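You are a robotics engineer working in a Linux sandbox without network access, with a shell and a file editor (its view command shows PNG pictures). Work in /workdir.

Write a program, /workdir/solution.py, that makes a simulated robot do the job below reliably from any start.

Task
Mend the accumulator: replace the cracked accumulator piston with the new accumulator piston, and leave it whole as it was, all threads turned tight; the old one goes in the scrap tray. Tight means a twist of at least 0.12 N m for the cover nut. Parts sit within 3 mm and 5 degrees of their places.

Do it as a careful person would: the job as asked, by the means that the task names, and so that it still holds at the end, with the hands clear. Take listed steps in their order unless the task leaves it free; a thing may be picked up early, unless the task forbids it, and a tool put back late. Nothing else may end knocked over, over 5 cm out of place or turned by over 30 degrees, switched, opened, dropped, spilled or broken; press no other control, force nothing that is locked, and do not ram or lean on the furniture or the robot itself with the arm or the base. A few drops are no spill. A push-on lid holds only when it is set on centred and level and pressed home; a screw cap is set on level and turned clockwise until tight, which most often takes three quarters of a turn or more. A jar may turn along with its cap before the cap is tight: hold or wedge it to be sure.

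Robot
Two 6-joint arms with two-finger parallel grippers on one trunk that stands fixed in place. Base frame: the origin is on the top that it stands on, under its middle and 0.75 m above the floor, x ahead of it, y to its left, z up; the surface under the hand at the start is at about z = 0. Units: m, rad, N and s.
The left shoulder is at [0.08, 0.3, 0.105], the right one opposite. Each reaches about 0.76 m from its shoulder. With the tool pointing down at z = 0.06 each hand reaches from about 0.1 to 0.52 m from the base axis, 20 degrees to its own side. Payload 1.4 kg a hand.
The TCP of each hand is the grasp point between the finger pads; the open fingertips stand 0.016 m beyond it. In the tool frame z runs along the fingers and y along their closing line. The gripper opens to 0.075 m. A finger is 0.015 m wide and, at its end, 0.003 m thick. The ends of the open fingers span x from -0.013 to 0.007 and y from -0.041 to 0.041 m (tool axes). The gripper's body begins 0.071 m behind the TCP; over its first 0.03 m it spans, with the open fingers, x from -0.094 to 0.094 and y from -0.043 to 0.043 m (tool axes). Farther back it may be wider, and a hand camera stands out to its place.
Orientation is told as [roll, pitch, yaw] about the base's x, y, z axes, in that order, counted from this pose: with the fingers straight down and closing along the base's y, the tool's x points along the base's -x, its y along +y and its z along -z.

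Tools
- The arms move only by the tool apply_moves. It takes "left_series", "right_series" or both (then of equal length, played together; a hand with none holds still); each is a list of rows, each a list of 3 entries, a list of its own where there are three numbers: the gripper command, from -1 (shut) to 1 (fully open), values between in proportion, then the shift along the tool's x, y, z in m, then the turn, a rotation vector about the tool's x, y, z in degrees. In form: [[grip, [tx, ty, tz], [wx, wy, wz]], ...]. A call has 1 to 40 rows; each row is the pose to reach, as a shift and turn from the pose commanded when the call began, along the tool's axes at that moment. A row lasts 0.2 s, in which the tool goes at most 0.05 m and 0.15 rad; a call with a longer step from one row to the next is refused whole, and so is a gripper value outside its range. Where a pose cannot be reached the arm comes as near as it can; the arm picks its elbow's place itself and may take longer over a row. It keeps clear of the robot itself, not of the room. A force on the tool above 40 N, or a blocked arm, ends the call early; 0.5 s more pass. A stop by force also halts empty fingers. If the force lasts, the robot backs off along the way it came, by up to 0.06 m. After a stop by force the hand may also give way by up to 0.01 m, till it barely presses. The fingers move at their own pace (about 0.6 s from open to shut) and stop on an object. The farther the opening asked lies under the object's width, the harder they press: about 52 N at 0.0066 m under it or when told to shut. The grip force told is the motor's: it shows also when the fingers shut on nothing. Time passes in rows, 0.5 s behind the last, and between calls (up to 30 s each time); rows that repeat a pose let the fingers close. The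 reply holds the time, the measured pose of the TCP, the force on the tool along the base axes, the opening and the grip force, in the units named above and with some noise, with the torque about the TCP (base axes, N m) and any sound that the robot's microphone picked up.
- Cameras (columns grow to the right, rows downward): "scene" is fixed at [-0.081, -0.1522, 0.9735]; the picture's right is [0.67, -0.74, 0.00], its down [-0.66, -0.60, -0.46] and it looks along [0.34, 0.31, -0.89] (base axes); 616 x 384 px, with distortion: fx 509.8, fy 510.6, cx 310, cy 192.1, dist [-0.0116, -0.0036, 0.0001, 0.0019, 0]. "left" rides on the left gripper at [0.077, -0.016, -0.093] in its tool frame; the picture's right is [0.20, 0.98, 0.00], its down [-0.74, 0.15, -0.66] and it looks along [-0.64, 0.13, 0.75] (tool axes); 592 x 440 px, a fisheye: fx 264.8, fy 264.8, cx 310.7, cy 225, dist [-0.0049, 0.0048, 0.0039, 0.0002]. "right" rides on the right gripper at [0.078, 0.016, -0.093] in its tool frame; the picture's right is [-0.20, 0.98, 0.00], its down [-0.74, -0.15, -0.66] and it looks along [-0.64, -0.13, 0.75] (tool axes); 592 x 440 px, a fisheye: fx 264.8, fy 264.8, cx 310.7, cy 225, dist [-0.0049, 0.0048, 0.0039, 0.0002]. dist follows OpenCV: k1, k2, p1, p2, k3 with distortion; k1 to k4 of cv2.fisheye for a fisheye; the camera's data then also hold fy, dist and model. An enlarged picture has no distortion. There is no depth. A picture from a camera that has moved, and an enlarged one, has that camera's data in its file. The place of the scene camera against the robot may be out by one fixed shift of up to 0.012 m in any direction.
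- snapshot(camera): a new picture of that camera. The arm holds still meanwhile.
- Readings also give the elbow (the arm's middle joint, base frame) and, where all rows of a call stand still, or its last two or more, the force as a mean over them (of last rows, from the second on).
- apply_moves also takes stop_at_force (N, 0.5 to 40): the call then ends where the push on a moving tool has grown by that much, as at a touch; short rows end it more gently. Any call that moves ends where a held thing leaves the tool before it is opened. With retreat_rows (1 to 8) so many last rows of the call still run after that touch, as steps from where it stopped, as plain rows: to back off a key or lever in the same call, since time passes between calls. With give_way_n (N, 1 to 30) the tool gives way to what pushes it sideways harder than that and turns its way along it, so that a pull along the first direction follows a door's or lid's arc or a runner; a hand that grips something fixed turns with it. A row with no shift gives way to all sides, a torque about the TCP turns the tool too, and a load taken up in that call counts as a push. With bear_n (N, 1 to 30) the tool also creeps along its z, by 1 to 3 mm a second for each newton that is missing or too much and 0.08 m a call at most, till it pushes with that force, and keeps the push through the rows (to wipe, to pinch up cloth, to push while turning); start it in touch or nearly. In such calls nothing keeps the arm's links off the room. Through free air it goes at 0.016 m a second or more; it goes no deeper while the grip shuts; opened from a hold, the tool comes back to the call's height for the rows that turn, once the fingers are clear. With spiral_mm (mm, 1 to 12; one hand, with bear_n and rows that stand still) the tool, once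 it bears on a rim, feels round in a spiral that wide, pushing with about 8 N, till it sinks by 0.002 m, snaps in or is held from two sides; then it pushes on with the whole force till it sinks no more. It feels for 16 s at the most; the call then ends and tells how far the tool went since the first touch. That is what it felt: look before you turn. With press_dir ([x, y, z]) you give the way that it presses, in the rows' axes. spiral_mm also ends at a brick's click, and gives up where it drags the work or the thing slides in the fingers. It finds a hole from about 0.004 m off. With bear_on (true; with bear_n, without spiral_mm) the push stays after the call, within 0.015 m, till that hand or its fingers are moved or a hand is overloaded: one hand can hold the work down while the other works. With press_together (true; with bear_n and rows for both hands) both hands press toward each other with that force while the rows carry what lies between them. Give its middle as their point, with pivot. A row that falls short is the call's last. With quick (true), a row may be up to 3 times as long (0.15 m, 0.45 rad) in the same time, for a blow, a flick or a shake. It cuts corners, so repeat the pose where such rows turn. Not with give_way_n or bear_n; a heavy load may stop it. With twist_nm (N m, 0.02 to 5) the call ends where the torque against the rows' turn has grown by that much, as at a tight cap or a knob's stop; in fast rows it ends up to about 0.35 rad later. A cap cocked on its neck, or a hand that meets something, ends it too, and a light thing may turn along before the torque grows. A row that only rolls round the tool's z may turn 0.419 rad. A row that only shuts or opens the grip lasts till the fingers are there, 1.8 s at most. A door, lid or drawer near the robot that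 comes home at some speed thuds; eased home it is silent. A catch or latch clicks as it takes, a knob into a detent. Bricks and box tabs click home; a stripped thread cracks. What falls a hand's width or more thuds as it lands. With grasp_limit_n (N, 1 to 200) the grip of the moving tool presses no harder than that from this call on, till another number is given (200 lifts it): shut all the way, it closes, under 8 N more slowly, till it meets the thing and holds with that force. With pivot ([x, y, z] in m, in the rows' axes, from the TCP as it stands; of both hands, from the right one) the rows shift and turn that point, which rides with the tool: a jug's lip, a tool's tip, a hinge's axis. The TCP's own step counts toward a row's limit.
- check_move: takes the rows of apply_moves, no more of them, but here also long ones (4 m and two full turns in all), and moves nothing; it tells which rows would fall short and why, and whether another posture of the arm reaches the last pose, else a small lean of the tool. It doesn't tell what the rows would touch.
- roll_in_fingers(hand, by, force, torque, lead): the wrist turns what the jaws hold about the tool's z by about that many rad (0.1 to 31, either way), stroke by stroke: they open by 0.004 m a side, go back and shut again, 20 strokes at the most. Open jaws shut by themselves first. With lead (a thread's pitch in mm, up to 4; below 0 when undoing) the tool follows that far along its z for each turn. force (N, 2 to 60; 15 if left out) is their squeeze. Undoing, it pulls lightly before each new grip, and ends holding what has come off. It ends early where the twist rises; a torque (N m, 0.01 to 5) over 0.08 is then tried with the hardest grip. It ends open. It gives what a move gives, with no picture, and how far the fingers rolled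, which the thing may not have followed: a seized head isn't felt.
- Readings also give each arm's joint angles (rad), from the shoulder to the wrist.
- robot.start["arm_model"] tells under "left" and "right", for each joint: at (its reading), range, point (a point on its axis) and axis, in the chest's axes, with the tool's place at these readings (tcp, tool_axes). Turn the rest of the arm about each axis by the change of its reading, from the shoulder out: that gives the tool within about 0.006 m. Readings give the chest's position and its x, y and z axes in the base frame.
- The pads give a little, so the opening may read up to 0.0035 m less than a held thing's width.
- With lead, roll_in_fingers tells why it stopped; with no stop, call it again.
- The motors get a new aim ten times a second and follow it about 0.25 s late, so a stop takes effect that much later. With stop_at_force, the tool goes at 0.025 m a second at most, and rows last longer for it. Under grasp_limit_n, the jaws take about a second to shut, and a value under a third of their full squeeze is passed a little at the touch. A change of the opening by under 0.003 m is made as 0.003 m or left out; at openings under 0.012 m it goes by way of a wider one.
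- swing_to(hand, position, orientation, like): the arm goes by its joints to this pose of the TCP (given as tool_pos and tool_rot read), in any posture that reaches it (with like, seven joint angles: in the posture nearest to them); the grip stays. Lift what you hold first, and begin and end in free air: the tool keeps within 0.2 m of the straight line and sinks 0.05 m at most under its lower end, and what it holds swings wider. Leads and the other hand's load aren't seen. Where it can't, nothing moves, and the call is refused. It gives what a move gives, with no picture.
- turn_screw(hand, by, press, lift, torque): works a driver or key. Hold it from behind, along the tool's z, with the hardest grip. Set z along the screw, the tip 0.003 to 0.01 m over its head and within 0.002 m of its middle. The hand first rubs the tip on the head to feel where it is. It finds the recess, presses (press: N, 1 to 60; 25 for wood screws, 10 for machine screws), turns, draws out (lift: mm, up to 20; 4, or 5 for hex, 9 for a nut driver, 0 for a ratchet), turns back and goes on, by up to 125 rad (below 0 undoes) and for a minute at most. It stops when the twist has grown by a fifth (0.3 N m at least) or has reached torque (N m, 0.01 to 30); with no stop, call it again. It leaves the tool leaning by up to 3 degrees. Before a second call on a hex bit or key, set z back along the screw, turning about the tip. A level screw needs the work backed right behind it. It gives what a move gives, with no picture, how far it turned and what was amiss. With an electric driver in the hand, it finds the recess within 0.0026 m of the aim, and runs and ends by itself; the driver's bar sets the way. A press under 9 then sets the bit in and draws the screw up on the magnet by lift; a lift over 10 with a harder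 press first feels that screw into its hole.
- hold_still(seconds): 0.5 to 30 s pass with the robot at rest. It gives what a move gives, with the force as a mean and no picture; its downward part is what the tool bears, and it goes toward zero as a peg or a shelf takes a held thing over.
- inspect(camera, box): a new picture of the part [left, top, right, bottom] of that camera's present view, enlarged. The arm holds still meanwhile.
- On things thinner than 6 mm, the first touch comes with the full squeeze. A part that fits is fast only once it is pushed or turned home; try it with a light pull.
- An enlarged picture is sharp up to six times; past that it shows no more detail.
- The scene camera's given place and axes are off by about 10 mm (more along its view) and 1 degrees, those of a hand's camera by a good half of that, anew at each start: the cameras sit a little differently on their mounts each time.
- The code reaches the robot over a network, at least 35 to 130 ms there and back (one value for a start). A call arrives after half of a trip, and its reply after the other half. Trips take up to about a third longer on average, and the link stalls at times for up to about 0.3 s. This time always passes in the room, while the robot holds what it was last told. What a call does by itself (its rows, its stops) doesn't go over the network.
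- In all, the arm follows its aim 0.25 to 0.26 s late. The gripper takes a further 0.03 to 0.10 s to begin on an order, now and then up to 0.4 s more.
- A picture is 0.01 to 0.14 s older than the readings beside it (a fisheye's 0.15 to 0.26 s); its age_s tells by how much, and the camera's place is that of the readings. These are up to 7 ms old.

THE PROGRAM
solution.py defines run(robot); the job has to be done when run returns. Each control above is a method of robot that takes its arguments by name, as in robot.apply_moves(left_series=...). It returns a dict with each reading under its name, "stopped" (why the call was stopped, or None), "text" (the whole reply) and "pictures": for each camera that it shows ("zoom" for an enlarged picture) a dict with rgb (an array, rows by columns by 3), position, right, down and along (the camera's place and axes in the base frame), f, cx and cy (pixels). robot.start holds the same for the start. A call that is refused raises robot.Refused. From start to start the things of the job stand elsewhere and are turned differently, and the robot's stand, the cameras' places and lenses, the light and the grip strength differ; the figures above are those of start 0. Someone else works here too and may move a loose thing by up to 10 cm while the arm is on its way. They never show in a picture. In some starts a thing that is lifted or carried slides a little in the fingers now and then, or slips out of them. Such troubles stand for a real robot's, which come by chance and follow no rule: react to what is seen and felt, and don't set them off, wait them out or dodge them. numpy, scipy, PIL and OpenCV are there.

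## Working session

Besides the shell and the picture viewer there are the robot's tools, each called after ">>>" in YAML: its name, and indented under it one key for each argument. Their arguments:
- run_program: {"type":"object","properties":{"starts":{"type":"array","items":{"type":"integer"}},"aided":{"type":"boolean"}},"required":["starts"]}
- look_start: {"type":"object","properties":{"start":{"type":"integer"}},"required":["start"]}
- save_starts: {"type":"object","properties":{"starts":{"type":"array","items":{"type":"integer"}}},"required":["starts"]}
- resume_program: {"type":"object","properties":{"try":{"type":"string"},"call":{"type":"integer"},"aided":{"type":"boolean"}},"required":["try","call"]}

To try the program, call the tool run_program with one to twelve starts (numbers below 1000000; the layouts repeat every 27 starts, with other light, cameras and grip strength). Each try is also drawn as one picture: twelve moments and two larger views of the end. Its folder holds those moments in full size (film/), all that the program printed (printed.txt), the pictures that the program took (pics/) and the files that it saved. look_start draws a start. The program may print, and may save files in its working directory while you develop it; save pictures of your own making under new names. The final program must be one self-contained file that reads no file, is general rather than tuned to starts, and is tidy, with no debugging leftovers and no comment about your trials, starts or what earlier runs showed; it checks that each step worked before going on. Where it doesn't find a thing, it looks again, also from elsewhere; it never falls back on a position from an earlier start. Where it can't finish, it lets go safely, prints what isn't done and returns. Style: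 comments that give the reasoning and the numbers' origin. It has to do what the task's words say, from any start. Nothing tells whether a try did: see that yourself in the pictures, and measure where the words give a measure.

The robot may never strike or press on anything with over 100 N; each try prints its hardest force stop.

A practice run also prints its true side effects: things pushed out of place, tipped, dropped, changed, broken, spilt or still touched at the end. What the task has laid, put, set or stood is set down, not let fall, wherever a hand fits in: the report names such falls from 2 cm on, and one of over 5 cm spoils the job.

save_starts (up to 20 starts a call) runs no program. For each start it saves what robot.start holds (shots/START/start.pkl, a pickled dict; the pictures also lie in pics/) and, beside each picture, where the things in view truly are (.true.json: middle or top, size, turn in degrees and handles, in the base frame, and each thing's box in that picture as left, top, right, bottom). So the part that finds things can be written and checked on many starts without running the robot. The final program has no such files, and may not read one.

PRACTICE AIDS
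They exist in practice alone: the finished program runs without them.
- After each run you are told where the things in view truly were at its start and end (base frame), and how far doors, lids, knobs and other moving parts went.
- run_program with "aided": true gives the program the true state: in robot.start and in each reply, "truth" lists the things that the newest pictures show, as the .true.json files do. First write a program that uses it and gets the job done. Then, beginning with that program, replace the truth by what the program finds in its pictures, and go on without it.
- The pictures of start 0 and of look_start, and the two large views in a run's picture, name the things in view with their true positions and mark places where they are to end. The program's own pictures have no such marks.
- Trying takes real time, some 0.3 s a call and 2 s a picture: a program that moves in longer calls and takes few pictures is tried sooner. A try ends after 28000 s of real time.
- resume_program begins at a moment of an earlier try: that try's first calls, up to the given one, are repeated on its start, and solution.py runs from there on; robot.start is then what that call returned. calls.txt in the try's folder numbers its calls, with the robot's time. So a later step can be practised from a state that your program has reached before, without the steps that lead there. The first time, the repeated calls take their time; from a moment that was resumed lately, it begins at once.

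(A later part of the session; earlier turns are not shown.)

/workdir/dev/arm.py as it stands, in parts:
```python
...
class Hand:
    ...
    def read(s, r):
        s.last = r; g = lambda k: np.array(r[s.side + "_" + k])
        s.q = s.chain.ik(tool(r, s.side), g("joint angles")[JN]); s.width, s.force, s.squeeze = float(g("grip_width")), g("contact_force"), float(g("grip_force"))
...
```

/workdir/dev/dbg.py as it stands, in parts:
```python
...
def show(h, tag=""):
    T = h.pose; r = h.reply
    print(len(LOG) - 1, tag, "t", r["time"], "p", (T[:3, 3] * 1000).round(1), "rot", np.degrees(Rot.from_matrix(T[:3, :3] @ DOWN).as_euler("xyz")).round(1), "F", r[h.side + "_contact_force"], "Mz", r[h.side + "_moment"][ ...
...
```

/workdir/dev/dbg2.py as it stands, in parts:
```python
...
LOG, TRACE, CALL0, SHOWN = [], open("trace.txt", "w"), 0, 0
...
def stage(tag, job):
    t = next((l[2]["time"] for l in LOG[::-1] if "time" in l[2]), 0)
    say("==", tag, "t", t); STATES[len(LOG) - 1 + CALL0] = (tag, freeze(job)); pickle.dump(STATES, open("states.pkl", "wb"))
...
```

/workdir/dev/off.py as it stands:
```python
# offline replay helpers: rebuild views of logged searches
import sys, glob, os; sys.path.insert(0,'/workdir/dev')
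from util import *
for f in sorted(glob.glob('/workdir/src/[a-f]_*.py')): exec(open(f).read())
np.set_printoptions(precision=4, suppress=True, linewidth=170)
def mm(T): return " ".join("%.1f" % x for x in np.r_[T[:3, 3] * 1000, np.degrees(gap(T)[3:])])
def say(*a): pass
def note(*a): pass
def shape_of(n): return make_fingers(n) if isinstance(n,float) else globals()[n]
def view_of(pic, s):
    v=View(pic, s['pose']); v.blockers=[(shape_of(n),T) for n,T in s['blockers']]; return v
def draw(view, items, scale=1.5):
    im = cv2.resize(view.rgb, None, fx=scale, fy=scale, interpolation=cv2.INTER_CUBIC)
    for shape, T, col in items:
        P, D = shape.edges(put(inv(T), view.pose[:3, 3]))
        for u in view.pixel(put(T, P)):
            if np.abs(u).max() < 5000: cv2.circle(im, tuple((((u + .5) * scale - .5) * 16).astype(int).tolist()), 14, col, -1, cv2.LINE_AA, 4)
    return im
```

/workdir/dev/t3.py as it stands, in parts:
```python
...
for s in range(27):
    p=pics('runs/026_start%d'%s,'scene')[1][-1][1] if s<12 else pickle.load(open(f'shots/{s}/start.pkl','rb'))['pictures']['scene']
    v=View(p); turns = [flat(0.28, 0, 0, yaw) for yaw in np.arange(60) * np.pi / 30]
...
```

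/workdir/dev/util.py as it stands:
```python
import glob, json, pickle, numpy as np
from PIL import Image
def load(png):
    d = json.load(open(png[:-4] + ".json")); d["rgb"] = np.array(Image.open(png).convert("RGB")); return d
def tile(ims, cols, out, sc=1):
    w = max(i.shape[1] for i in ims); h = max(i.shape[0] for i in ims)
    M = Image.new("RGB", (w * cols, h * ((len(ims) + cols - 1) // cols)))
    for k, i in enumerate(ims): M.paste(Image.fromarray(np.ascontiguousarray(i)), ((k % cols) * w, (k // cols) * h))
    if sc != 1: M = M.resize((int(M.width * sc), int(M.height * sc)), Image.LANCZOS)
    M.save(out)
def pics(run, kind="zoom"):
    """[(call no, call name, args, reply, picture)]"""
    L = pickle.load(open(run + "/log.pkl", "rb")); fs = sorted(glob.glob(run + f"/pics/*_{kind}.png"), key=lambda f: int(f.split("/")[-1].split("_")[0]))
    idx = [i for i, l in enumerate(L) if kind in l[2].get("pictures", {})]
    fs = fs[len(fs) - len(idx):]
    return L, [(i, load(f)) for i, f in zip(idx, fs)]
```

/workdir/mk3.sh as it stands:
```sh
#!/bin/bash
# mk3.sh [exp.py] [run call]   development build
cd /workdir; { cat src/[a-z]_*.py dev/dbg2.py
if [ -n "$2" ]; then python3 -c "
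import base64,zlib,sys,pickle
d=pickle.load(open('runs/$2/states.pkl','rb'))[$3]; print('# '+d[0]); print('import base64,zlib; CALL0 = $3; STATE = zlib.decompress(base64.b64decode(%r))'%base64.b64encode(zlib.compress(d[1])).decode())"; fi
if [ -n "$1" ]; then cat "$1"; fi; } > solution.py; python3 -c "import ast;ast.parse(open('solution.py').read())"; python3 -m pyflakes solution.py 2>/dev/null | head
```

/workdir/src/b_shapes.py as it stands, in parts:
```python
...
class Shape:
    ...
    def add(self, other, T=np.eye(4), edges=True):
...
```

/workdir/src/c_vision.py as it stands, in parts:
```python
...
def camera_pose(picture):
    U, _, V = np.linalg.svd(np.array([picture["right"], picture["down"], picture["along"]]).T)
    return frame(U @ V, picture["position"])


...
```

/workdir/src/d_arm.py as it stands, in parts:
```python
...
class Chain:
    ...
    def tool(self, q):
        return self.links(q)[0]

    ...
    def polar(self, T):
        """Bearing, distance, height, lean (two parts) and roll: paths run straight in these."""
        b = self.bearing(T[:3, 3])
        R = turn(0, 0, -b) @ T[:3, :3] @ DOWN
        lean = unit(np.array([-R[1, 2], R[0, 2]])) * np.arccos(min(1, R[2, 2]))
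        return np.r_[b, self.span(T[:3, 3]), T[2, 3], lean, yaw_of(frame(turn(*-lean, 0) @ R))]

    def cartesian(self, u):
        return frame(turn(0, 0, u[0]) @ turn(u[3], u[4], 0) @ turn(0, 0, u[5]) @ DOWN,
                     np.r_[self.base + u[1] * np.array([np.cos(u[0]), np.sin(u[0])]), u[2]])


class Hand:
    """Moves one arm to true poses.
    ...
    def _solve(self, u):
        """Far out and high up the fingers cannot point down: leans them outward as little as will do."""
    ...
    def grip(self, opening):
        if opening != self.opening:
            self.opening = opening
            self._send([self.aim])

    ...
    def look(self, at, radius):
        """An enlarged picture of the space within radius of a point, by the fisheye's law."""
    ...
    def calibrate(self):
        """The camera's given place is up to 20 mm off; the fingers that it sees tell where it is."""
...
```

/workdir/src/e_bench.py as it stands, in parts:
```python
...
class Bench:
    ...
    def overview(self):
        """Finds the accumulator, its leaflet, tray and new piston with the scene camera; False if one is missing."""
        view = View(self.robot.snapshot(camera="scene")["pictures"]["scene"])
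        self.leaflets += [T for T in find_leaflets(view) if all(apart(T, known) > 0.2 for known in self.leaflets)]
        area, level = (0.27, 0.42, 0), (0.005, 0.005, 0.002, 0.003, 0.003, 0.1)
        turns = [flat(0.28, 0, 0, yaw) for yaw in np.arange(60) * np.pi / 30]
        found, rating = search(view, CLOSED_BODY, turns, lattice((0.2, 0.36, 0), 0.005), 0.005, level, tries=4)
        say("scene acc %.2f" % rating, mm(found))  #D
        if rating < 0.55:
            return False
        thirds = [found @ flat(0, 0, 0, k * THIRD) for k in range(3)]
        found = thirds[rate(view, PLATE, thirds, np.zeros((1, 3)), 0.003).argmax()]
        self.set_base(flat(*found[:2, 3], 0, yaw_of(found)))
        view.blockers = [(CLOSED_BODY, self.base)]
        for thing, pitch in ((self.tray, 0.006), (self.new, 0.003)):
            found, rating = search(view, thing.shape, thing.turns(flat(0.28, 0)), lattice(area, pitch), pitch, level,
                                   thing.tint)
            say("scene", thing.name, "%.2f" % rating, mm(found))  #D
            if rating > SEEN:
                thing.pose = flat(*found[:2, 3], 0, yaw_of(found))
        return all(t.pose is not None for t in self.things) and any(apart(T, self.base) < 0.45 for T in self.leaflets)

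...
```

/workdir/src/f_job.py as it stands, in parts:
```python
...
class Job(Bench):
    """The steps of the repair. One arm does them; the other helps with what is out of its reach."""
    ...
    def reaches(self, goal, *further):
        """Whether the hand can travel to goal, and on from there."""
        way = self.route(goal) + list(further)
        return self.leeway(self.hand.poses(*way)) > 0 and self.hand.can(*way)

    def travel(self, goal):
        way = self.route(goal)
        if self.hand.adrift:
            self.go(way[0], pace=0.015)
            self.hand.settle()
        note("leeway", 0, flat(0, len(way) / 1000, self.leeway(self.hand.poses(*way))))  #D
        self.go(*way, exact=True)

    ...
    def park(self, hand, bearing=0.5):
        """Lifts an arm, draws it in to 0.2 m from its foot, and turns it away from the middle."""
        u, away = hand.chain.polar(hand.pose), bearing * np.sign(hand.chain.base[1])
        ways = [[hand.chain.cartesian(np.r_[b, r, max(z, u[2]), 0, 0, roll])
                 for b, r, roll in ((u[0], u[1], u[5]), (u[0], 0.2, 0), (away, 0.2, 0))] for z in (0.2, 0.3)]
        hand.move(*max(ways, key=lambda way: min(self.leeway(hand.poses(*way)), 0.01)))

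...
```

```bash
cd /workdir; cat runs/029_start38/trace.txt | cut -c1-200; grep -n "put cracked" runs/029_start35/trace.txt; awk '/put cracked/{f=1} f' runs/029_start35/trace.txt | head -60 | cut -c1-150; python3 - <<'EOF'
exec(open('/workdir/dev/off.py').read())
L,P=pics(f'runs/029_start38','scene'); ims=[cv2.resize(p['rgb'],None,fx=1.2,fy=1.2) for _,p in P]
tile(ims,2,'v/show.png')
EOF
```

```text
3 scene leaflet 0.80 489.9 481.0 0.0 0.0 0.0 -43.5
3 scene leaflet 0.55 396.8 927.1 0.0 0.0 0.0 -28.1
3 scene acc 0.42 378.6 170.0 -1.6 -0.0 -0.0 134.5
6 scene leaflet 0.91 493.2 482.4 0.0 0.0 0.0 -41.8
6 scene leaflet 0.58 389.9 130.5 0.0 0.0 0.0 11.5
6 scene acc 0.41 428.8 306.1 0.2 0.0 0.0 -15.8
9 scene leaflet 0.89 493.2 482.4 0.0 0.0 0.0 -41.8
9 scene leaflet 0.69 652.4 -248.2 0.0 0.0 0.0 -74.5
9 scene acc 0.38 434.0 316.9 0.3 0.0 0.0 109.1
10 == end t 68.2
317:432 == put cracked piston t 750.7
432 == put cracked piston t 750.7
433       leeway 0.00/0.85 0.0 3.0 106.1 0.0 0.0 0.0
435          true cracked accumulator piston [102, -143, 113] -110.0 3
435       spot scrap tray 20 0.86/0.83 96.8 -141.7 -1.5 -0.4 0.0 11.8
436       leeway 0.00/0.83 0.0 3.0 156.8 0.0 0.0 0.0
438          true cracked accumulator piston [103, -144, 81] -109.0 0
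438       spot scrap tray 15 0.86/0.84 96.4 -141.4 -1.4 -0.7 0.0 11.8
439       leeway 0.00/0.84 0.0 3.0 142.8 0.0 0.0 0.0
441          true cracked accumulator piston [103, -144, 48] -109.0 1
441       held cracked piston 0.69/0.76 3.3 0.0 43.0 -3.8 5.9 -66.4
443    set down -0.001 short 4.7 [0.5, -9.1, 2.7]
447          true cracked accumulator piston [103, -144, 26] -109.0 0
447       spot cracked piston 15 0.26/1.00 96.1 -141.8 7.4 -0.2 0.3 -18.5
447 == lost cracked piston t 771.9
447 == take cracked piston t 771.9
449       leeway 0.00/1.00 0.0 3.0 149.5 0.0 0.0 0.0
451       spot cracked piston 20 0.06/0.85 80.9 -121.1 0.2 -0.1 -0.1 -18.5
451       spot cracked piston 120 0.13/0.85 50.7 -121.0 -1.3 -0.1 -0.4 -18.5
452       leeway 0.00/0.85 0.0 3.0 173.6 0.0 0.0 0.0
454       spot cracked piston 60 0.84/1.00 96.5 -143.9 6.4 -0.4 0.1 -18.5
455    approach 0 lean 0.12
455       leeway 0.00/1.00 0.0 3.0 147.8 0.0 0.0 0.0
459       spot cracked piston 15 0.26/1.00 95.6 -141.1 6.2 -0.7 -0.1 -18.5
460       leeway 0.00/1.00 0.0 3.0 149.2 0.0 0.0 0.0
462       spot cracked piston 20 0.06/0.84 80.4 -121.7 -0.7 0.2 -0.1 -18.5
462       spot cracked piston 120 0.12/0.87 54.1 -113.1 -2.0 -0.3 -0.0 -18.5
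463       leeway 0.00/0.87 0.0 3.0 173.6 0.0 0.0 0.0
465       spot cracked piston 60 0.84/1.00 96.7 -143.7 6.5 -0.3 0.1 -18.5
466    approach -0 lean 0.12
466       leeway 0.00/1.00 0.0 3.0 147.6 0.0 0.0 0.0
469       spot cracked piston 15 0.27/1.00 96.3 -143.3 8.2 -0.5 0.1 -18.5
470       leeway 0.00/1.00 0.0 3.0 146.5 0.0 0.0 0.0
472       spot cracked piston 20 0.06/0.82 80.7 -121.8 -0.8 0.3 -0.0 -18.5
472       spot cracked piston 120 0.11/0.82 48.7 -124.7 -2.0 -0.0 -0.2 -18.5
473       leeway 0.00/0.82 0.0 3.0 173.3 0.0 0.0 0.0
475       spot cracked piston 60 0.85/1.00 96.6 -144.0 6.3 -0.4 0.1 -18.5
476    approach 0 lean 0.12
476       leeway 0.00/1.00 0.0 3.0 147.5 0.0 0.0 0.0
478       spot cracked piston 15 0.25/1.00 96.1 -143.3 8.1 -0.5 0.2 -18.5
479       leeway 0.00/1.00 0.0 3.0 146.4 0.0 0.0 0.0
481       spot cracked piston 20 0.06/0.84 80.4 -121.7 0.1 0.1 0.0 -18.5
481       spot cracked piston 120 0.12/0.89 46.1 -125.1 0.2 0.1 -0.4 -18.5
482       leeway 0.00/0.89 0.0 3.0 173.6 0.0 0.0 0.0
484       spot cracked piston 60 0.87/1.00 96.6 -143.7 5.4 -0.3 0.2 -18.5
485    approach 0 lean 0.12
485       leeway 0.00/1.00 0.0 3.0 147.2 0.0 0.0 0.0
487       spot cracked piston 15 0.27/1.00 96.3 -143.2 8.0 -0.5 0.0 -18.5
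488       leeway 0.00/1.00 0.0 3.0 147.6 0.0 0.0 0.0
490       spot cracked piston 20 0.06/0.85 80.3 -120.9 -0.7 0.1 -0.2 -18.5
490       spot cracked piston 120 0.11/0.89 45.6 -124.3 0.1 -0.2 -0.3 -18.6
491       leeway 0.00/0.89 0.0 3.0 172.2 0.0 0.0 0.0
493       spot cracked piston 60 0.86/1.00 96.6 -144.3 6.3 -0.5 0.1 -18.5
494    approach 0 lean 0.12
494       leeway 0.00/1.00 0.0 3.0 147.5 0.0 0.0 0.0
497       spot cracked piston 15 0.27/1.00 96.3 -142.9 7.9 -0.4 0.1 -18.5
498       leeway 0.00/1.00 0.0 3.0 148.9 0.0 0.0 0.0
500       spot cracked piston 20 0.06/0.87 80.7 -121.3 1.0 0.0 -0.3 -18.5
500       spot cracked piston 120 0.11/0.86 50.7 -120.5 -1.2 -0.1 -0.4 -18.5
501       leeway 0.00/0.86 0.0 3.0 173.6 0.0 0.0 0.0
503       spot cracked piston 60 0.84/1.00 96.6 -143.6 6.4 -0.4 0.1 -18.5
```

View /workdir/v/show.png

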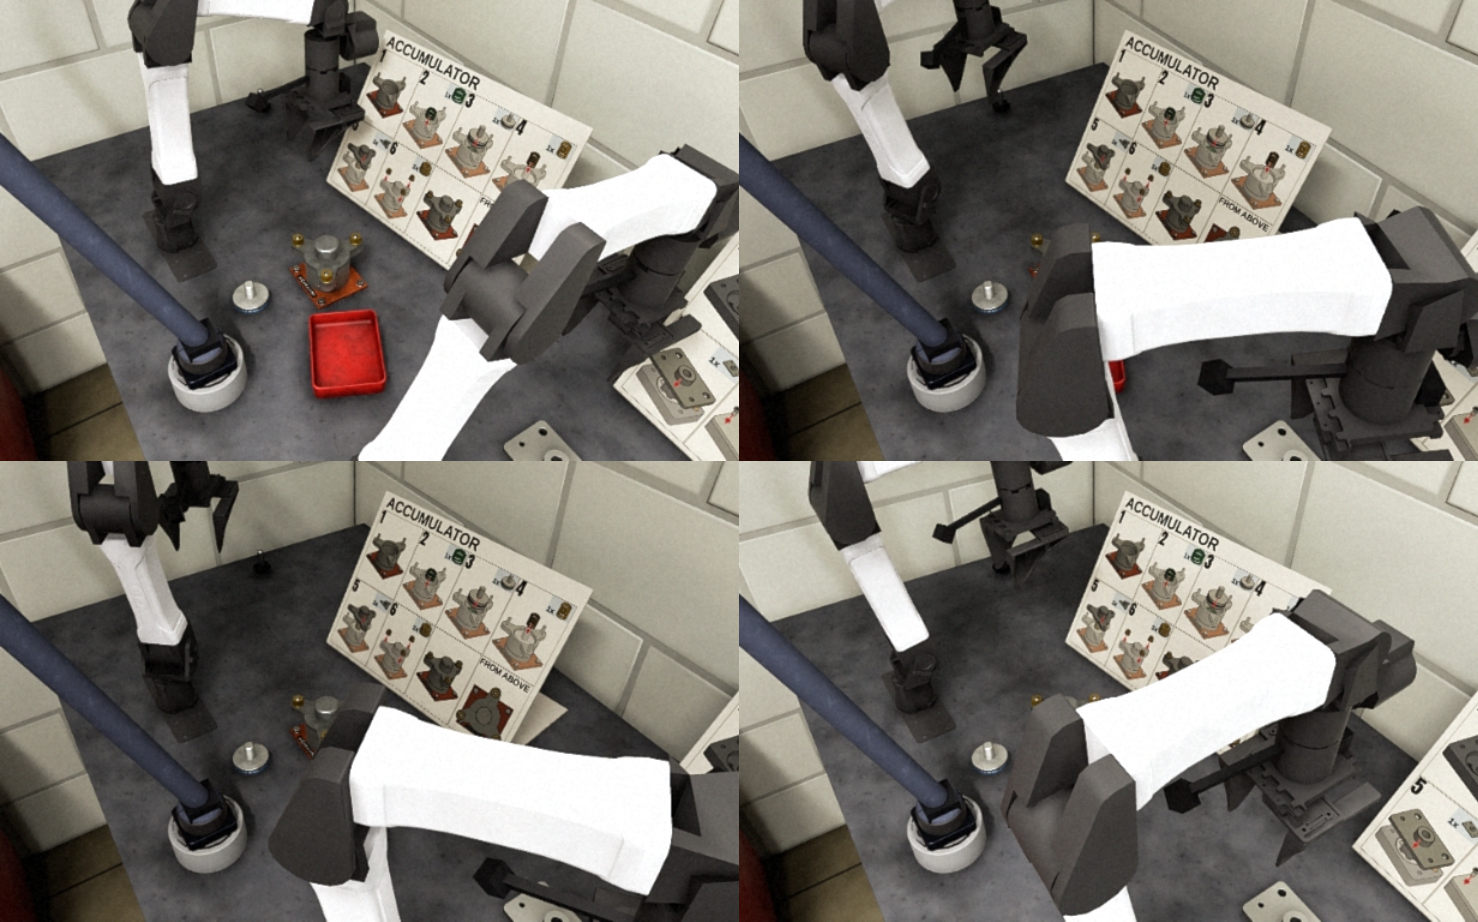

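>>> save_starts:
  starts: [27,28,29,30,31,32,33,34,35,36,37,38,39,40,41,42,43,44,45,46]

```text
shots/27: start.pkl, pics/000_scene.true.json, pics/000_right.true.json, pics/000_left.true.json
shots/28: start.pkl, pics/000_scene.true.json, pics/000_right.true.json, pics/000_left.true.json
shots/29: start.pkl, pics/000_scene.true.json, pics/000_right.true.json, pics/000_left.true.json
shots/30: start.pkl, pics/000_scene.true.json, pics/000_right.true.json, pics/000_left.true.json
shots/31: start.pkl, pics/000_scene.true.json, pics/000_right.true.json, pics/000_left.true.json
shots/32: start.pkl, pics/000_scene.true.json, pics/000_right.true.json, pics/000_left.true.json
shots/33: start.pkl, pics/000_scene.true.json, pics/000_right.true.json, pics/000_left.true.json
shots/34: start.pkl, pics/000_scene.true.json, pics/000_right.true.json, pics/000_left.true.json
shots/35: start.pkl, pics/000_scene.true.json, pics/000_right.true.json, pics/000_left.true.json
shots/36: start.pkl, pics/000_scene.true.json, pics/000_right.true.json, pics/000_left.true.json
shots/37: start.pkl, pics/000_scene.true.json, pics/000_right.true.json, pics/000_left.true.json
shots/38: start.pkl, pics/000_scene.true.json, pics/000_right.true.json, pics/000_left.true.json
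shots/39: start.pkl, pics/000_scene.true.json, pics/000_right.true.json, pics/000_left.true.json
shots/40: start.pkl, pics/000_scene.true.json, pics/000_right.true.json, pics/000_left.true.json
shots/41: start.pkl, pics/000_scene.true.json, pics/000_right.true.json, pics/000_left.true.json
shots/42: start.pkl, pics/000_scene.true.json, pics/000_right.true.json, pics/000_left.true.json
shots/43: start.pkl, pics/000_scene.true.json, pics/000_right.true.json, pics/000_left.true.json
shots/44: start.pkl, pics/000_scene.true.json, pics/000_right.true.json, pics/000_left.true.json
shots/45: start.pkl, pics/000_scene.true.json, pics/000_right.true.json, pics/000_left.true.json
shots/46: start.pkl, pics/000_scene.true.json, pics/000_right.true.json, pics/000_left.true.json
```

>>> save_starts:
  starts: [47,48,49,50,51,52,53,54,55,56,57,58,59,60,61,62,63,64,65,66]

```text
shots/47: start.pkl, pics/000_scene.true.json, pics/000_right.true.json, pics/000_left.true.json
shots/48: start.pkl, pics/000_scene.true.json, pics/000_right.true.json, pics/000_left.true.json
shots/49: start.pkl, pics/000_scene.true.json, pics/000_right.true.json, pics/000_left.true.json
shots/50: start.pkl, pics/000_scene.true.json, pics/000_right.true.json, pics/000_left.true.json
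shots/51: start.pkl, pics/000_scene.true.json, pics/000_right.true.json, pics/000_left.true.json
start 52: the simulator could not run this start; take another
shots/53: start.pkl, pics/000_scene.true.json, pics/000_right.true.json, pics/000_left.true.json
shots/54: start.pkl, pics/000_scene.true.json, pics/000_right.true.json, pics/000_left.true.json
shots/55: start.pkl, pics/000_scene.true.json, pics/000_right.true.json, pics/000_left.true.json
shots/56: start.pkl, pics/000_scene.true.json, pics/000_right.true.json, pics/000_left.true.json
shots/57: start.pkl, pics/000_scene.true.json, pics/000_right.true.json, pics/000_left.true.json
shots/58: start.pkl, pics/000_scene.true.json, pics/000_right.true.json, pics/000_left.true.json
shots/59: start.pkl, pics/000_scene.true.json, pics/000_right.true.json, pics/000_left.true.json
shots/60: start.pkl, pics/000_scene.true.json, pics/000_right.true.json, pics/000_left.true.json
shots/61: start.pkl, pics/000_scene.true.json, pics/000_right.true.json, pics/000_left.true.json
shots/62: start.pkl, pics/000_scene.true.json, pics/000_right.true.json, pics/000_left.true.json
shots/63: start.pkl, pics/000_scene.true.json, pics/000_right.true.json, pics/000_left.true.json
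shots/64: start.pkl, pics/000_scene.true.json, pics/000_right.true.json, pics/000_left.true.json
shots/65: start.pkl, pics/000_scene.true.json, pics/000_right.true.json, pics/000_left.true.json
shots/66: start.pkl, pics/000_scene.true.json, pics/000_right.true.json, pics/000_left.true.json
```

>>> save_starts:
  starts: [67,68,69,70,71,72,73,74,75,76,77,78,79,80,81,82,83,84,85,86]

```text
shots/67: start.pkl, pics/000_scene.true.json, pics/000_right.true.json, pics/000_left.true.json
shots/68: start.pkl, pics/000_scene.true.json, pics/000_right.true.json, pics/000_left.true.json
shots/69: start.pkl, pics/000_scene.true.json, pics/000_right.true.json, pics/000_left.true.json
shots/70: start.pkl, pics/000_scene.true.json, pics/000_right.true.json, pics/000_left.true.json
shots/71: start.pkl, pics/000_scene.true.json, pics/000_right.true.json, pics/000_left.true.json
shots/72: start.pkl, pics/000_scene.true.json, pics/000_right.true.json, pics/000_left.true.json
shots/73: start.pkl, pics/000_scene.true.json, pics/000_right.true.json, pics/000_left.true.json
shots/74: start.pkl, pics/000_scene.true.json, pics/000_right.true.json, pics/000_left.true.json
shots/75: start.pkl, pics/000_scene.true.json, pics/000_right.true.json, pics/000_left.true.json
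shots/76: start.pkl, pics/000_scene.true.json, pics/000_right.true.json, pics/000_left.true.json
shots/77: start.pkl, pics/000_scene.true.json, pics/000_right.true.json, pics/000_left.true.json
shots/78: start.pkl, pics/000_scene.true.json, pics/000_right.true.json, pics/000_left.true.json
start 79: the simulator could not run this start; take another
shots/80: start.pkl, pics/000_scene.true.json, pics/000_right.true.json, pics/000_left.true.json
shots/81: start.pkl, pics/000_scene.true.json, pics/000_right.true.json, pics/000_left.true.json
shots/82: start.pkl, pics/000_scene.true.json, pics/000_right.true.json, pics/000_left.true.json
shots/83: start.pkl, pics/000_scene.true.json, pics/000_right.true.json, pics/000_left.true.json
shots/84: start.pkl, pics/000_scene.true.json, pics/000_right.true.json, pics/000_left.true.json
shots/85: start.pkl, pics/000_scene.true.json, pics/000_right.true.json, pics/000_left.true.json
shots/86: start.pkl, pics/000_scene.true.json, pics/000_right.true.json, pics/000_left.true.json
```

```bash
cd /workdir; python3 - <<'EOF'
exec(open('/workdir/dev/off.py').read())
ims=[]
for s in range(87):
    if not os.path.exists(f'shots/{s}/start.pkl'): continue
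    st=pickle.load(open(f'shots/{s}/start.pkl','rb')); p=st['pictures']['scene']
    print(s, np.round(p['position'],2), round(p['f']), p['rgb'].shape[:2], p.get('model',''), np.round(p.get('dist',[0])[0],2), end=' | ' if s%2==0 else '\n')
    if s>=27:
        im=cv2.resize(p['rgb'],(250,156),interpolation=cv2.INTER_AREA); cv2.putText(im,str(s),(3,14),0,0.5,(255,255,0),2); ims.append(im)
tile(ims,8,'v/show.png')
EOF
```

```text
0 [-0.08 -0.15  0.97] 510 (384, 616) radial -0.01 | 1 [0.01 0.02 0.96] 456 (384, 616) radial -0.01
2 [0.01 0.17 0.9 ] 503 (384, 616) radial -0.01 | 3 [ 0.12 -0.45  0.84] 489 (384, 616) radial -0.01
4 [ 0.08 -0.12  0.94] 473 (384, 616) radial -0.01 | 5 [-0.14  0.04  0.97] 510 (384, 616) radial -0.01
6 [-0.11 -0.03  0.94] 510 (384, 616) radial -0.01 | 7 [-0.06  0.19  0.97] 510 (384, 616) radial -0.01
8 [-0.12  0.05  0.99] 510 (384, 616) radial -0.01 | 9 [0.02 0.27 0.93] 501 (384, 616) radial -0.01
10 [-0.04  0.38  0.8 ] 510 (384, 616) radial -0.01 | 11 [-0.03 -0.01  0.96] 497 (384, 616) radial -0.01
12 [-0.02  0.02  0.89] 482 (384, 616) radial -0.01 | 13 [ 0.04 -0.55  0.76] 501 (384, 616) radial -0.01
14 [ 0.02 -0.11  0.91] 510 (384, 616) radial -0.01 | 15 [-0.01  0.1   0.94] 457 (384, 616) radial -0.01
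16 [-0.02  0.31  0.99] 510 (384, 616) radial -0.01 | 17 [ 0.06 -0.01  0.97] 483 (384, 616) radial -0.01
18 [-0.09 -0.14  0.94] 510 (384, 616) radial -0.01 | 19 [0.04 0.05 0.96] 499 (384, 616) radial -0.01
20 [ 0.02 -0.15  0.99] 510 (384, 616) radial -0.01 | 21 [0.09 0.08 0.92] 417 (384, 616) radial -0.01
22 [-0.02 -0.06  0.9 ] 498 (384, 616) radial -0.01 | 23 [-0.06  0.1   0.91] 510 (384, 616) radial -0.01
24 [0.1  0.01 0.96] 450 (384, 616) radial -0.01 | 25 [-0.05  0.1   1.01] 473 (384, 616) radial -0.01
26 [-0.06 -0.19  0.95] 510 (384, 616) radial -0.01 | 27 [-0.04 -0.09  1.  ] 510 (384, 616) radial -0.01
28 [-0.01  0.1   0.94] 453 (384, 616) radial -0.01 | 29 [ 0.08 -0.07  0.93] 420 (384, 616) radial -0.01
30 [ 0.06 -0.19  0.95] 510 (384, 616) radial -0.01 | 31 [ 0.06 -0.17  0.92] 510 (384, 616) radial -0.01
32 [-0.05 -0.01  1.  ] 510 (384, 616) radial -0.01 | 33 [0.   0.24 0.94] 510 (384, 616) radial -0.01
34 [-0.06  0.22  0.97] 510 (384, 616) radial -0.01 | 35 [-0.18 -0.02  0.97] 510 (384, 616) radial -0.01
36 [-0.03  0.07  0.94] 433 (384, 616) radial -0.01 | 37 [ 0.09 -0.16  0.93] 427 (384, 616) radial -0.01
38 [-0.08 -0.52  0.74] 510 (384, 616) radial -0.01 | 39 [0.12 0.19 0.91] 510 (384, 616) radial -0.01
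40 [-0.03  0.11  1.  ] 510 (384, 616) radial -0.01 | 41 [-0.67 -1.16  0.52] 510 (384, 616) radial -0.01
42 [0.05 0.2  0.93] 510 (384, 616) radial -0.01 | 43 [-0.04 -0.41  0.89] 510 (384, 616) radial -0.01
44 [ 0.11 -0.18  0.96] 510 (384, 616) radial -0.01 | 45 [-0.09 -0.02  0.95] 510 (384, 616) radial -0.01
46 [-0.06 -0.    0.93] 510 (384, 616) radial -0.01 | 47 [-0.1  -0.43  0.82] 510 (384, 616) radial -0.01
48 [0.01 0.14 0.88] 490 (384, 616) radial -0.01 | 49 [ 0.08 -0.09  0.93] 461 (384, 616) radial -0.01
50 [ 0.02 -0.02  0.95] 464 (384, 616) radial -0.01 | 51 [-0.03  0.    0.92] 498 (384, 616) radial -0.01
53 [-0.2  -0.48  0.74] 510 (384, 616) radial -0.01
54 [-0.2   0.46  0.81] 510 (384, 616) radial -0.01 | 55 [0.   0.1  0.95] 441 (384, 616) radial -0.01
56 [0.07 0.06 0.93] 433 (384, 616) radial -0.01 | 57 [-0.01 -0.11  0.94] 510 (384, 616) radial -0.01
58 [-0.03  0.09  0.9 ] 503 (384, 616) radial -0.01 | 59 [-0.07  0.04  1.  ] 510 (384, 616) radial -0.01
60 [0.03 0.02 0.99] 430 (384, 616) radial -0.01 | 61 [-0.17 -0.52  0.68] 510 (384, 616) radial -0.01
62 [-0.07  0.11  0.99] 510 (384, 616) radial -0.01 | 63 [-0.05  0.11  0.93] 444 (384, 616) radial -0.01
64 [ 0.1  -0.12  0.94] 417 (384, 616) radial -0.01 | 65 [ 0.05 -0.48  0.82] 510 (384, 616) radial -0.01
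66 [0.08 0.07 0.92] 420 (384, 616) radial -0.01 | 67 [0.07 0.24 1.01] 510 (384, 616) radial -0.01
68 [0.03 0.44 0.78] 510 (384, 616) radial -0.01 | 69 [ 0.02 -0.02  0.95] 451 (384, 616) radial -0.01
70 [-0.32 -0.46  0.66] 510 (384, 616) radial -0.01 | 71 [-0.04 -0.01  0.94] 510 (384, 616) radial -0.01
72 [ 0.   -0.08  0.97] 510 (384, 616) radial -0.01 | 73 [-0.03 -0.44  0.8 ] 510 (384, 616) radial -0.01
74 [ 0.02 -0.14  0.99] 510 (384, 616) radial -0.01 | 75 [ 0.14 -0.22  0.9 ] 510 (384, 616) radial -0.01
76 [-0.08 -0.4   0.75] 510 (384, 616) radial -0.01 | 77 [0.04 0.07 0.95] 510 (384, 616) radial -0.01
78 [0.02 0.14 0.92] 496 (384, 616) radial -0.01 | 80 [-0.03 -0.22  0.96] 510 (384, 616) radial -0.01 | 81 [-0.05  0.27  0.97] 510 (384, 616) radial -0.01
82 [-0.05  0.12  0.93] 466 (384, 616) radial -0.01 | 83 [0.01 0.06 0.91] 464 (384, 616) radial -0.01
84 [ 0.09 -0.12  0.97] 461 (384, 616) radial -0.01 | 85 [0.1  0.14 0.94] 469 (384, 616) radial -0.01
86 [-0.09 -0.12  0.98] 510 (384, 616) radial -0.01 | 
```

View /workdir/v/show.png

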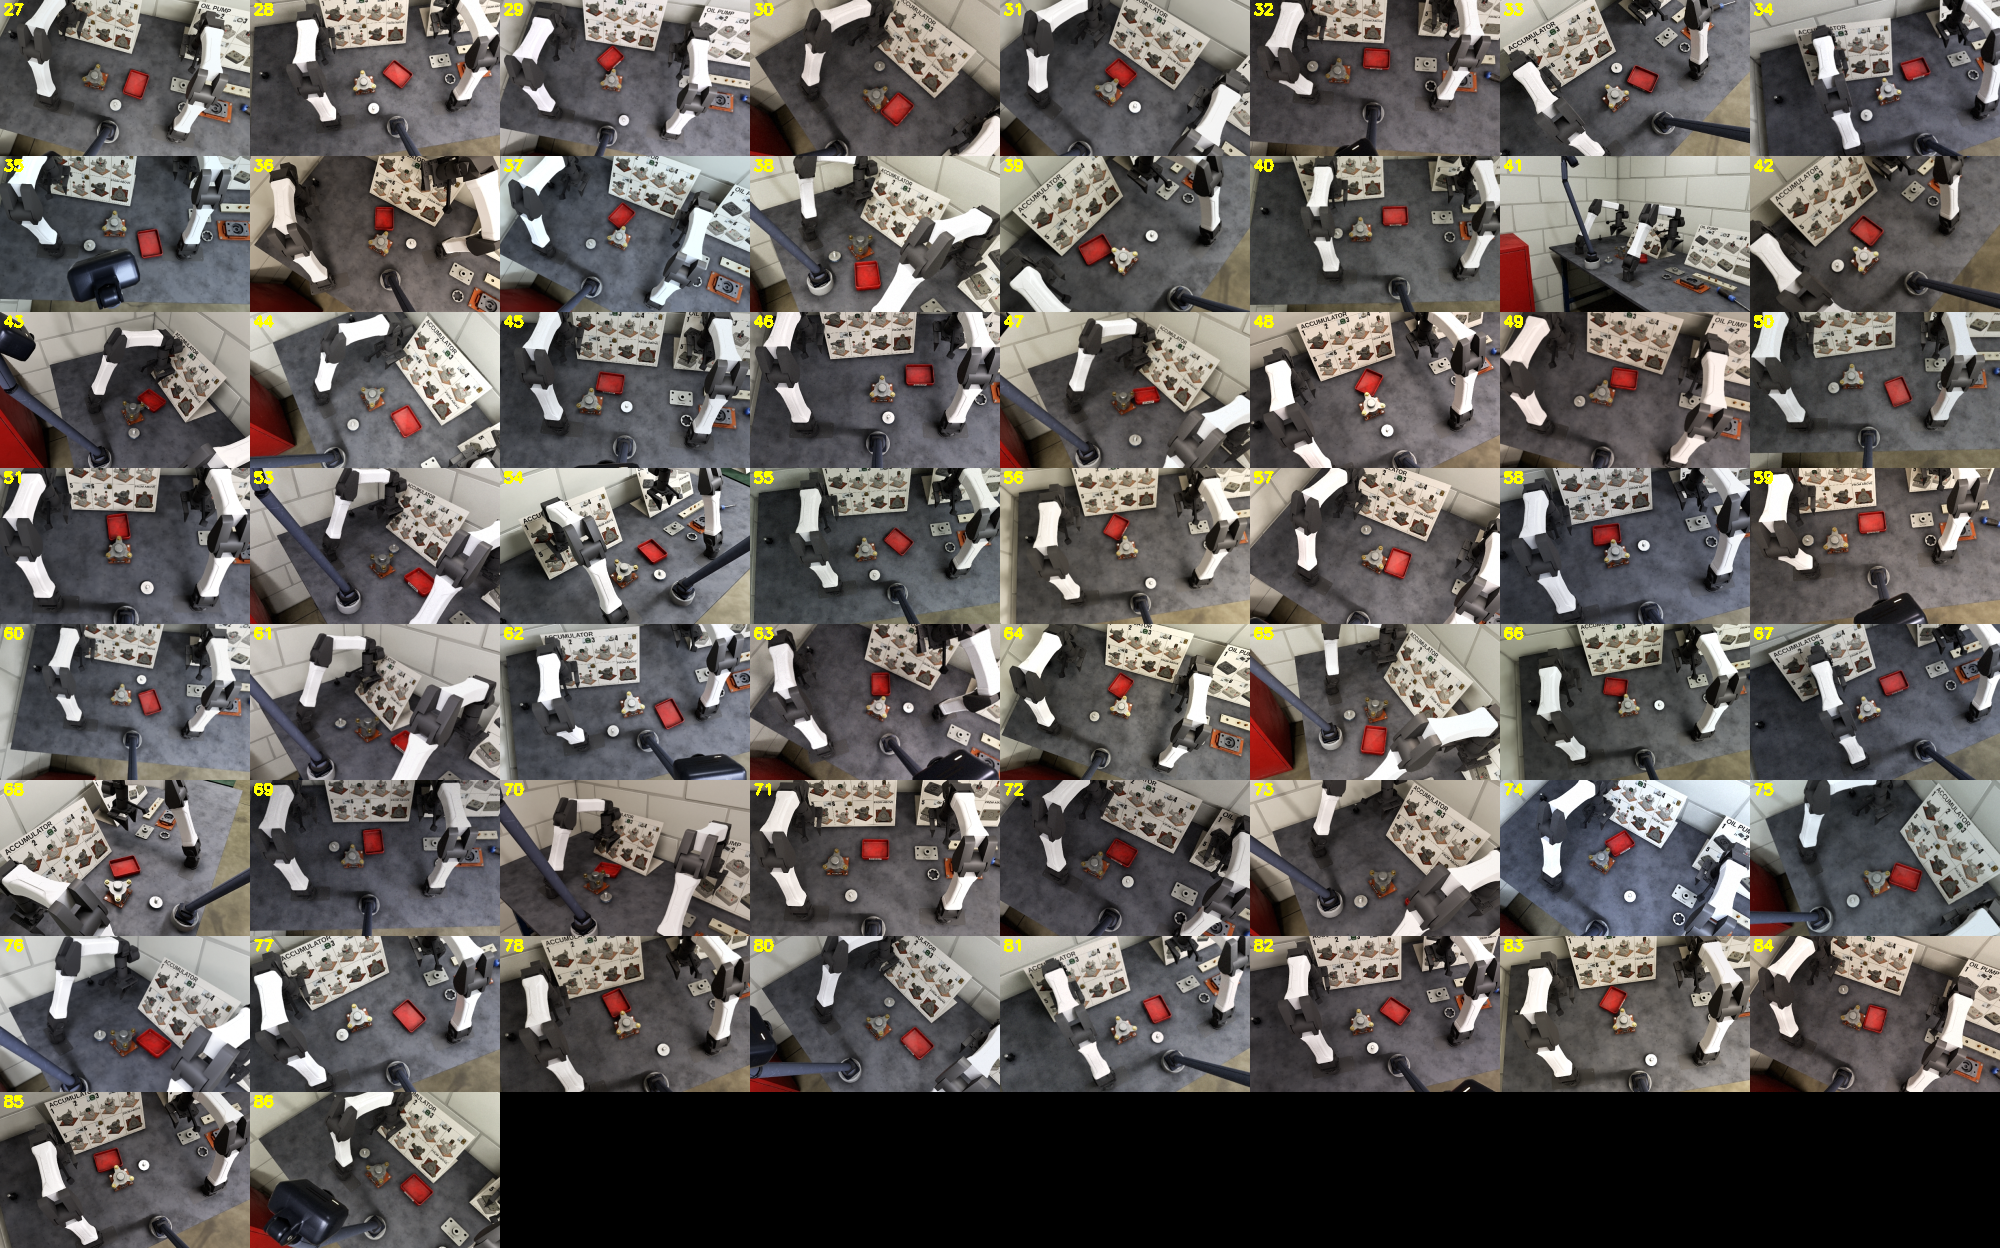

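```bash
cd /workdir; python3 - <<'EOF'
exec(open('/workdir/dev/off.py').read())
seen=set()
for s in range(27):
    st=pickle.load(open(f'shots/{s}/start.pkl','rb'))
    k=(tuple(np.round(st['left_tool_pos'],2)),tuple(np.round(st['right_tool_pos'],2)))
    if k not in seen: seen.add(k); print(s,*[np.array(x) for x in k], np.round(st['left_tool_rot'],2), np.round(st['right_tool_rot'],2))
class R: start=st
h=Hand(R,'left')
for z in (0.08,0.1,0.115,0.2,0.25,0.3,0.33):
    out=[]
    for r in (0.16,0.2,0.24,0.28,0.32,0.36,0.38,0.40,0.42):
        try:
            q=h._solve(np.r_[0,r,z,0,0,0]); out.append('%.2f'%-h.chain.polar(h.chain.tool(q))[4])
        except Beyond: out.append(' -- ')
    print(z,*out)
EOF
cat > dev/x_fan.py <<'EOF'
def main(robot):
    job = Job(robot)
    for hand in job.hands: job.park(hand)
    for hand in job.hands:
        job.hand = hand; sg = np.sign(hand.chain.base[1])
        P = lambda b, r, z: hand.chain.cartesian(np.r_[b * sg, r, z, 0, 0, 0])
        job.travel(P(0.5, 0.2, 0.3))
        hand.calibrate(); hand.grip(0.056)
        for b in (0.95, 0.5, 0.05, -0.4, -0.85, -1.3):
            if not job.reaches(P(b, 0.2, 0.3)): say("cannot", b); continue
            job.travel(P(b, 0.2, 0.3))
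            hand.look(P(b, 0.3, 0)[:3, 3], 0.4); LOG[-1][2].update(q=hand.q, mount=hand.mount, side=hand.side, b=b)
            if b == -0.85: robot.snapshot(camera=hand.side)
        job.park(hand)
    stage("end", job)
EOF
./mk3.sh dev/x_fan.py
```

```text
0 [0.4  0.29 0.12] [ 0.4  -0.29  0.12] [-0.01  0.01  0.  ] [ 0.01  0.02 -0.  ]
1 [0.4  0.29 0.12] [ 0.4  -0.3   0.12] [-0.01  0.02  0.  ] [ 0.01  0.02 -0.01]
2 [0.4  0.29 0.11] [ 0.4  -0.29  0.12] [-0.01  0.01  0.  ] [ 0.01  0.02 -0.  ]
5 [0.31 0.29 0.13] [ 0.4  -0.29  0.12] [-0.01  0.01  0.  ] [ 0.01  0.02 -0.  ]
9 [0.4  0.3  0.14] [ 0.3  -0.24  0.29] [-0.01  0.01  0.01] [ 0.14 -0.48 -0.03]
11 [0.31 0.29 0.12] [ 0.4  -0.3   0.12] [-0.01  0.01  0.  ] [ 0.01  0.02 -0.01]
16 [0.4  0.3  0.11] [ 0.4  -0.29  0.12] [-0.01  0.01  0.  ] [ 0.01  0.02 -0.  ]
22 [0.4  0.29 0.11] [ 0.4  -0.3   0.12] [-0.01  0.01  0.  ] [0.01 0.02 0.01]
23 [0.4  0.29 0.13] [ 0.4  -0.3   0.12] [-0.01  0.    0.  ] [ 0.01  0.02 -0.  ]
25 [0.39 0.22 0.13] [ 0.4  -0.29  0.12] [-0.01 -0.   -0.01] [ 0.01  0.02 -0.  ]
0.08 0.00 0.00 0.00 0.00 0.00 0.00 0.00 0.00 0.00
0.1 0.00 0.00 0.00 0.00 0.00 0.00 0.00 0.00 0.04
0.115 0.00 0.00 0.00 0.00 0.00 0.00 0.00 0.02 0.07
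0.2 0.21 0.15 0.13 0.14 0.17 0.21 0.24 0.27 0.31
0.25 0.46 0.38 0.34 0.33 0.34 0.38 0.40 0.43 0.46
0.3 0.67 0.59 0.54 0.52 0.52 0.55 0.57 0.59 0.62
0.33 0.78 0.70 0.65 0.63 0.63 0.65 0.67 0.70 0.72
```

>>> run_program:
  starts: [36,38]
  aided: true

```text
start 36: the program ran to its end; ended at 93 s after 62 calls; force stops 0; side effects: none; picture: runs/033_start36/film.png
truly, at the start (base frame, m): new accumulator piston middle [0.149, -0.16, 0.022], turned -38.0 degrees; accumulator cover middle [0.197, -0.013, 0.067], turned -135.0 degrees; cover nut middle [0.225, -0.041, 0.065], turned -135.0 degrees; cover nut middle [0.201, 0.048, 0.065], turned -135.0 degrees; cover nut middle [0.136, -0.017, 0.065], turned -135.0 degrees; scrap tray top [0.322, -0.06, 0.004], turned 164.0 degrees; leaflet middle [0.426, -0.238, 0.133], turned -135.0 degrees; inner rotor middle [0.647, 0.272, 0.028], turned -137.0 degrees; scrap tray middle [0.322, -0.06, 0.014], turned 164.0 degrees
truly, at the end (base frame, m): new accumulator piston middle [0.149, -0.16, 0.022], turned -38.0 degrees; accumulator cover middle [0.197, -0.013, 0.067], turned -135.0 degrees; cover nut middle [0.225, -0.041, 0.065], turned -135.0 degrees; cover nut middle [0.201, 0.048, 0.065], turned -135.0 degrees; cover nut middle [0.136, -0.017, 0.065], turned -135.0 degrees; scrap tray top [0.322, -0.06, 0.004], turned 164.0 degrees; leaflet middle [0.426, -0.238, 0.133], turned -135.0 degrees; leaflet middle [-0.004, -0.66, 0.133], turned -135.0 degrees; pump cover middle [-0.064, -0.361, 0.012], turned -135.0 degrees

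start 38: the program ran to its end; ended at 92 s after 60 calls; force stops 0; side effects: none; picture: runs/033_start38/film.png
truly, at the start (base frame, m): new accumulator piston middle [0.108, 0.1, 0.022], turned -155.0 degrees; accumulator cover middle [0.248, 0.08, 0.067], turned -90.0 degrees; cover nut middle [0.288, 0.08, 0.065], turned -90.0 degrees; cover nut middle [0.208, 0.126, 0.065], turned -90.0 degrees; cover nut middle [0.209, 0.034, 0.065], turned -90.0 degrees; scrap tray top [0.179, -0.069, 0.004], turned 64.0 degrees; pump cover middle [0.31, -0.35, 0.012], turned -90.0 degrees; outer rotor middle [0.2, -0.375, 0.006], turned -90.0 degrees; leaflet middle [0.488, 0.11, 0.133], turned -80.0 degrees; leaflet middle [0.564, -0.52, 0.133], turned -90.0 degrees; pump dowel middle [0.355, -0.555, 0.017], turned -90.0 degrees; pump body middle [0.235, -0.52, 0.018], turned -90.0 degrees; pump dowel middle [0.355, -0.595, 0.017], turned -90.0 degrees; inner rotor middle [0.365, 0.6, 0.028], turned -92.0 degrees; scrap tray middle [0.179, -0.069, 0.014], turned 64.0 degrees; pump screw middle [0.355, -0.635, 0.014], turned -90.0 degrees
truly, at the end (base frame, m): new accumulator piston middle [0.108, 0.1, 0.022], turned -155.0 degrees; accumulator cover middle [0.248, 0.08, 0.067], turned -90.0 degrees; cover nut middle [0.288, 0.08, 0.065], turned -90.0 degrees; cover nut middle [0.208, 0.126, 0.065], turned -90.0 degrees; cover nut middle [0.209, 0.034, 0.065], turned -90.0 degrees; scrap tray top [0.179, -0.069, 0.004], turned 64.0 degrees; outer rotor middle [0.2, -0.375, 0.006], turned -90.0 degrees; pump cover middle [0.31, -0.35, 0.012], turned -90.0 degrees; pump body middle [0.235, -0.52, 0.018], turned -90.0 degrees; pump dowel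 middle [0.355, -0.555, 0.017], turned -90.0 degrees; pump dowel middle [0.355, -0.595, 0.017], turned -90.0 degrees; inner rotor middle [0.365, 0.6, 0.028], turned -92.0 degrees; leaflet middle [0.564, -0.52, 0.133], turned -90.0 degrees; leaflet middle [0.488, 0.11, 0.133], turned -80.0 degrees; scrap tray middle [0.179, -0.069, 0.014], turned 64.0 degrees; cross screwdriver middle [0.24, -0.745, 0.015], turned -110.0 degrees
```

```bash
cd /workdir; grep -v "true\|leeway" runs/033_start3[68]/trace.txt | cut -c1-200; python3 - <<'EOF'
exec(open('/workdir/dev/off.py').read())
L,P=pics(f'runs/033_start38'); ims=[p['rgb'] for i,p in P if 'b' in L[i][2]]
print([ (p['rgb'].shape, round(p['f'])) for i,p in P if 'b' in L[i][2]][:2])
ims=ims[:6]+[load(f)['rgb'] for f in sorted(glob.glob('runs/033_start38/pics/*_left.png'))[-1:]+sorted(glob.glob('runs/033_start38/pics/*_right.png'))[-1:]]
ims=[cv2.resize(i,None,fx=480/i.shape[1],fy=480/i.shape[1],interpolation=cv2.INTER_AREA) for i in ims]
tile(ims,4,'v/show.png')
EOF
```

```text
runs/033_start36/trace.txt:11 calibrate 0.99 4.0 3.6 -10.0 0.6 0.1 -0.0
runs/033_start36/trace.txt:41 calibrate 0.99 8.6 3.3 -10.5 -0.4 0.2 0.1
runs/033_start36/trace.txt:62 == end t 92.9
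runs/033_start38/trace.txt:10 calibrate 1.00 -6.6 -2.1 7.5 -0.3 0.0 0.1
runs/033_start38/trace.txt:39 calibrate 0.99 5.7 -3.7 -2.2 -0.5 0.2 0.4
runs/033_start38/trace.txt:60 == end t 91.8
[((592, 592, 3), 274), ((592, 592, 3), 274)]
```

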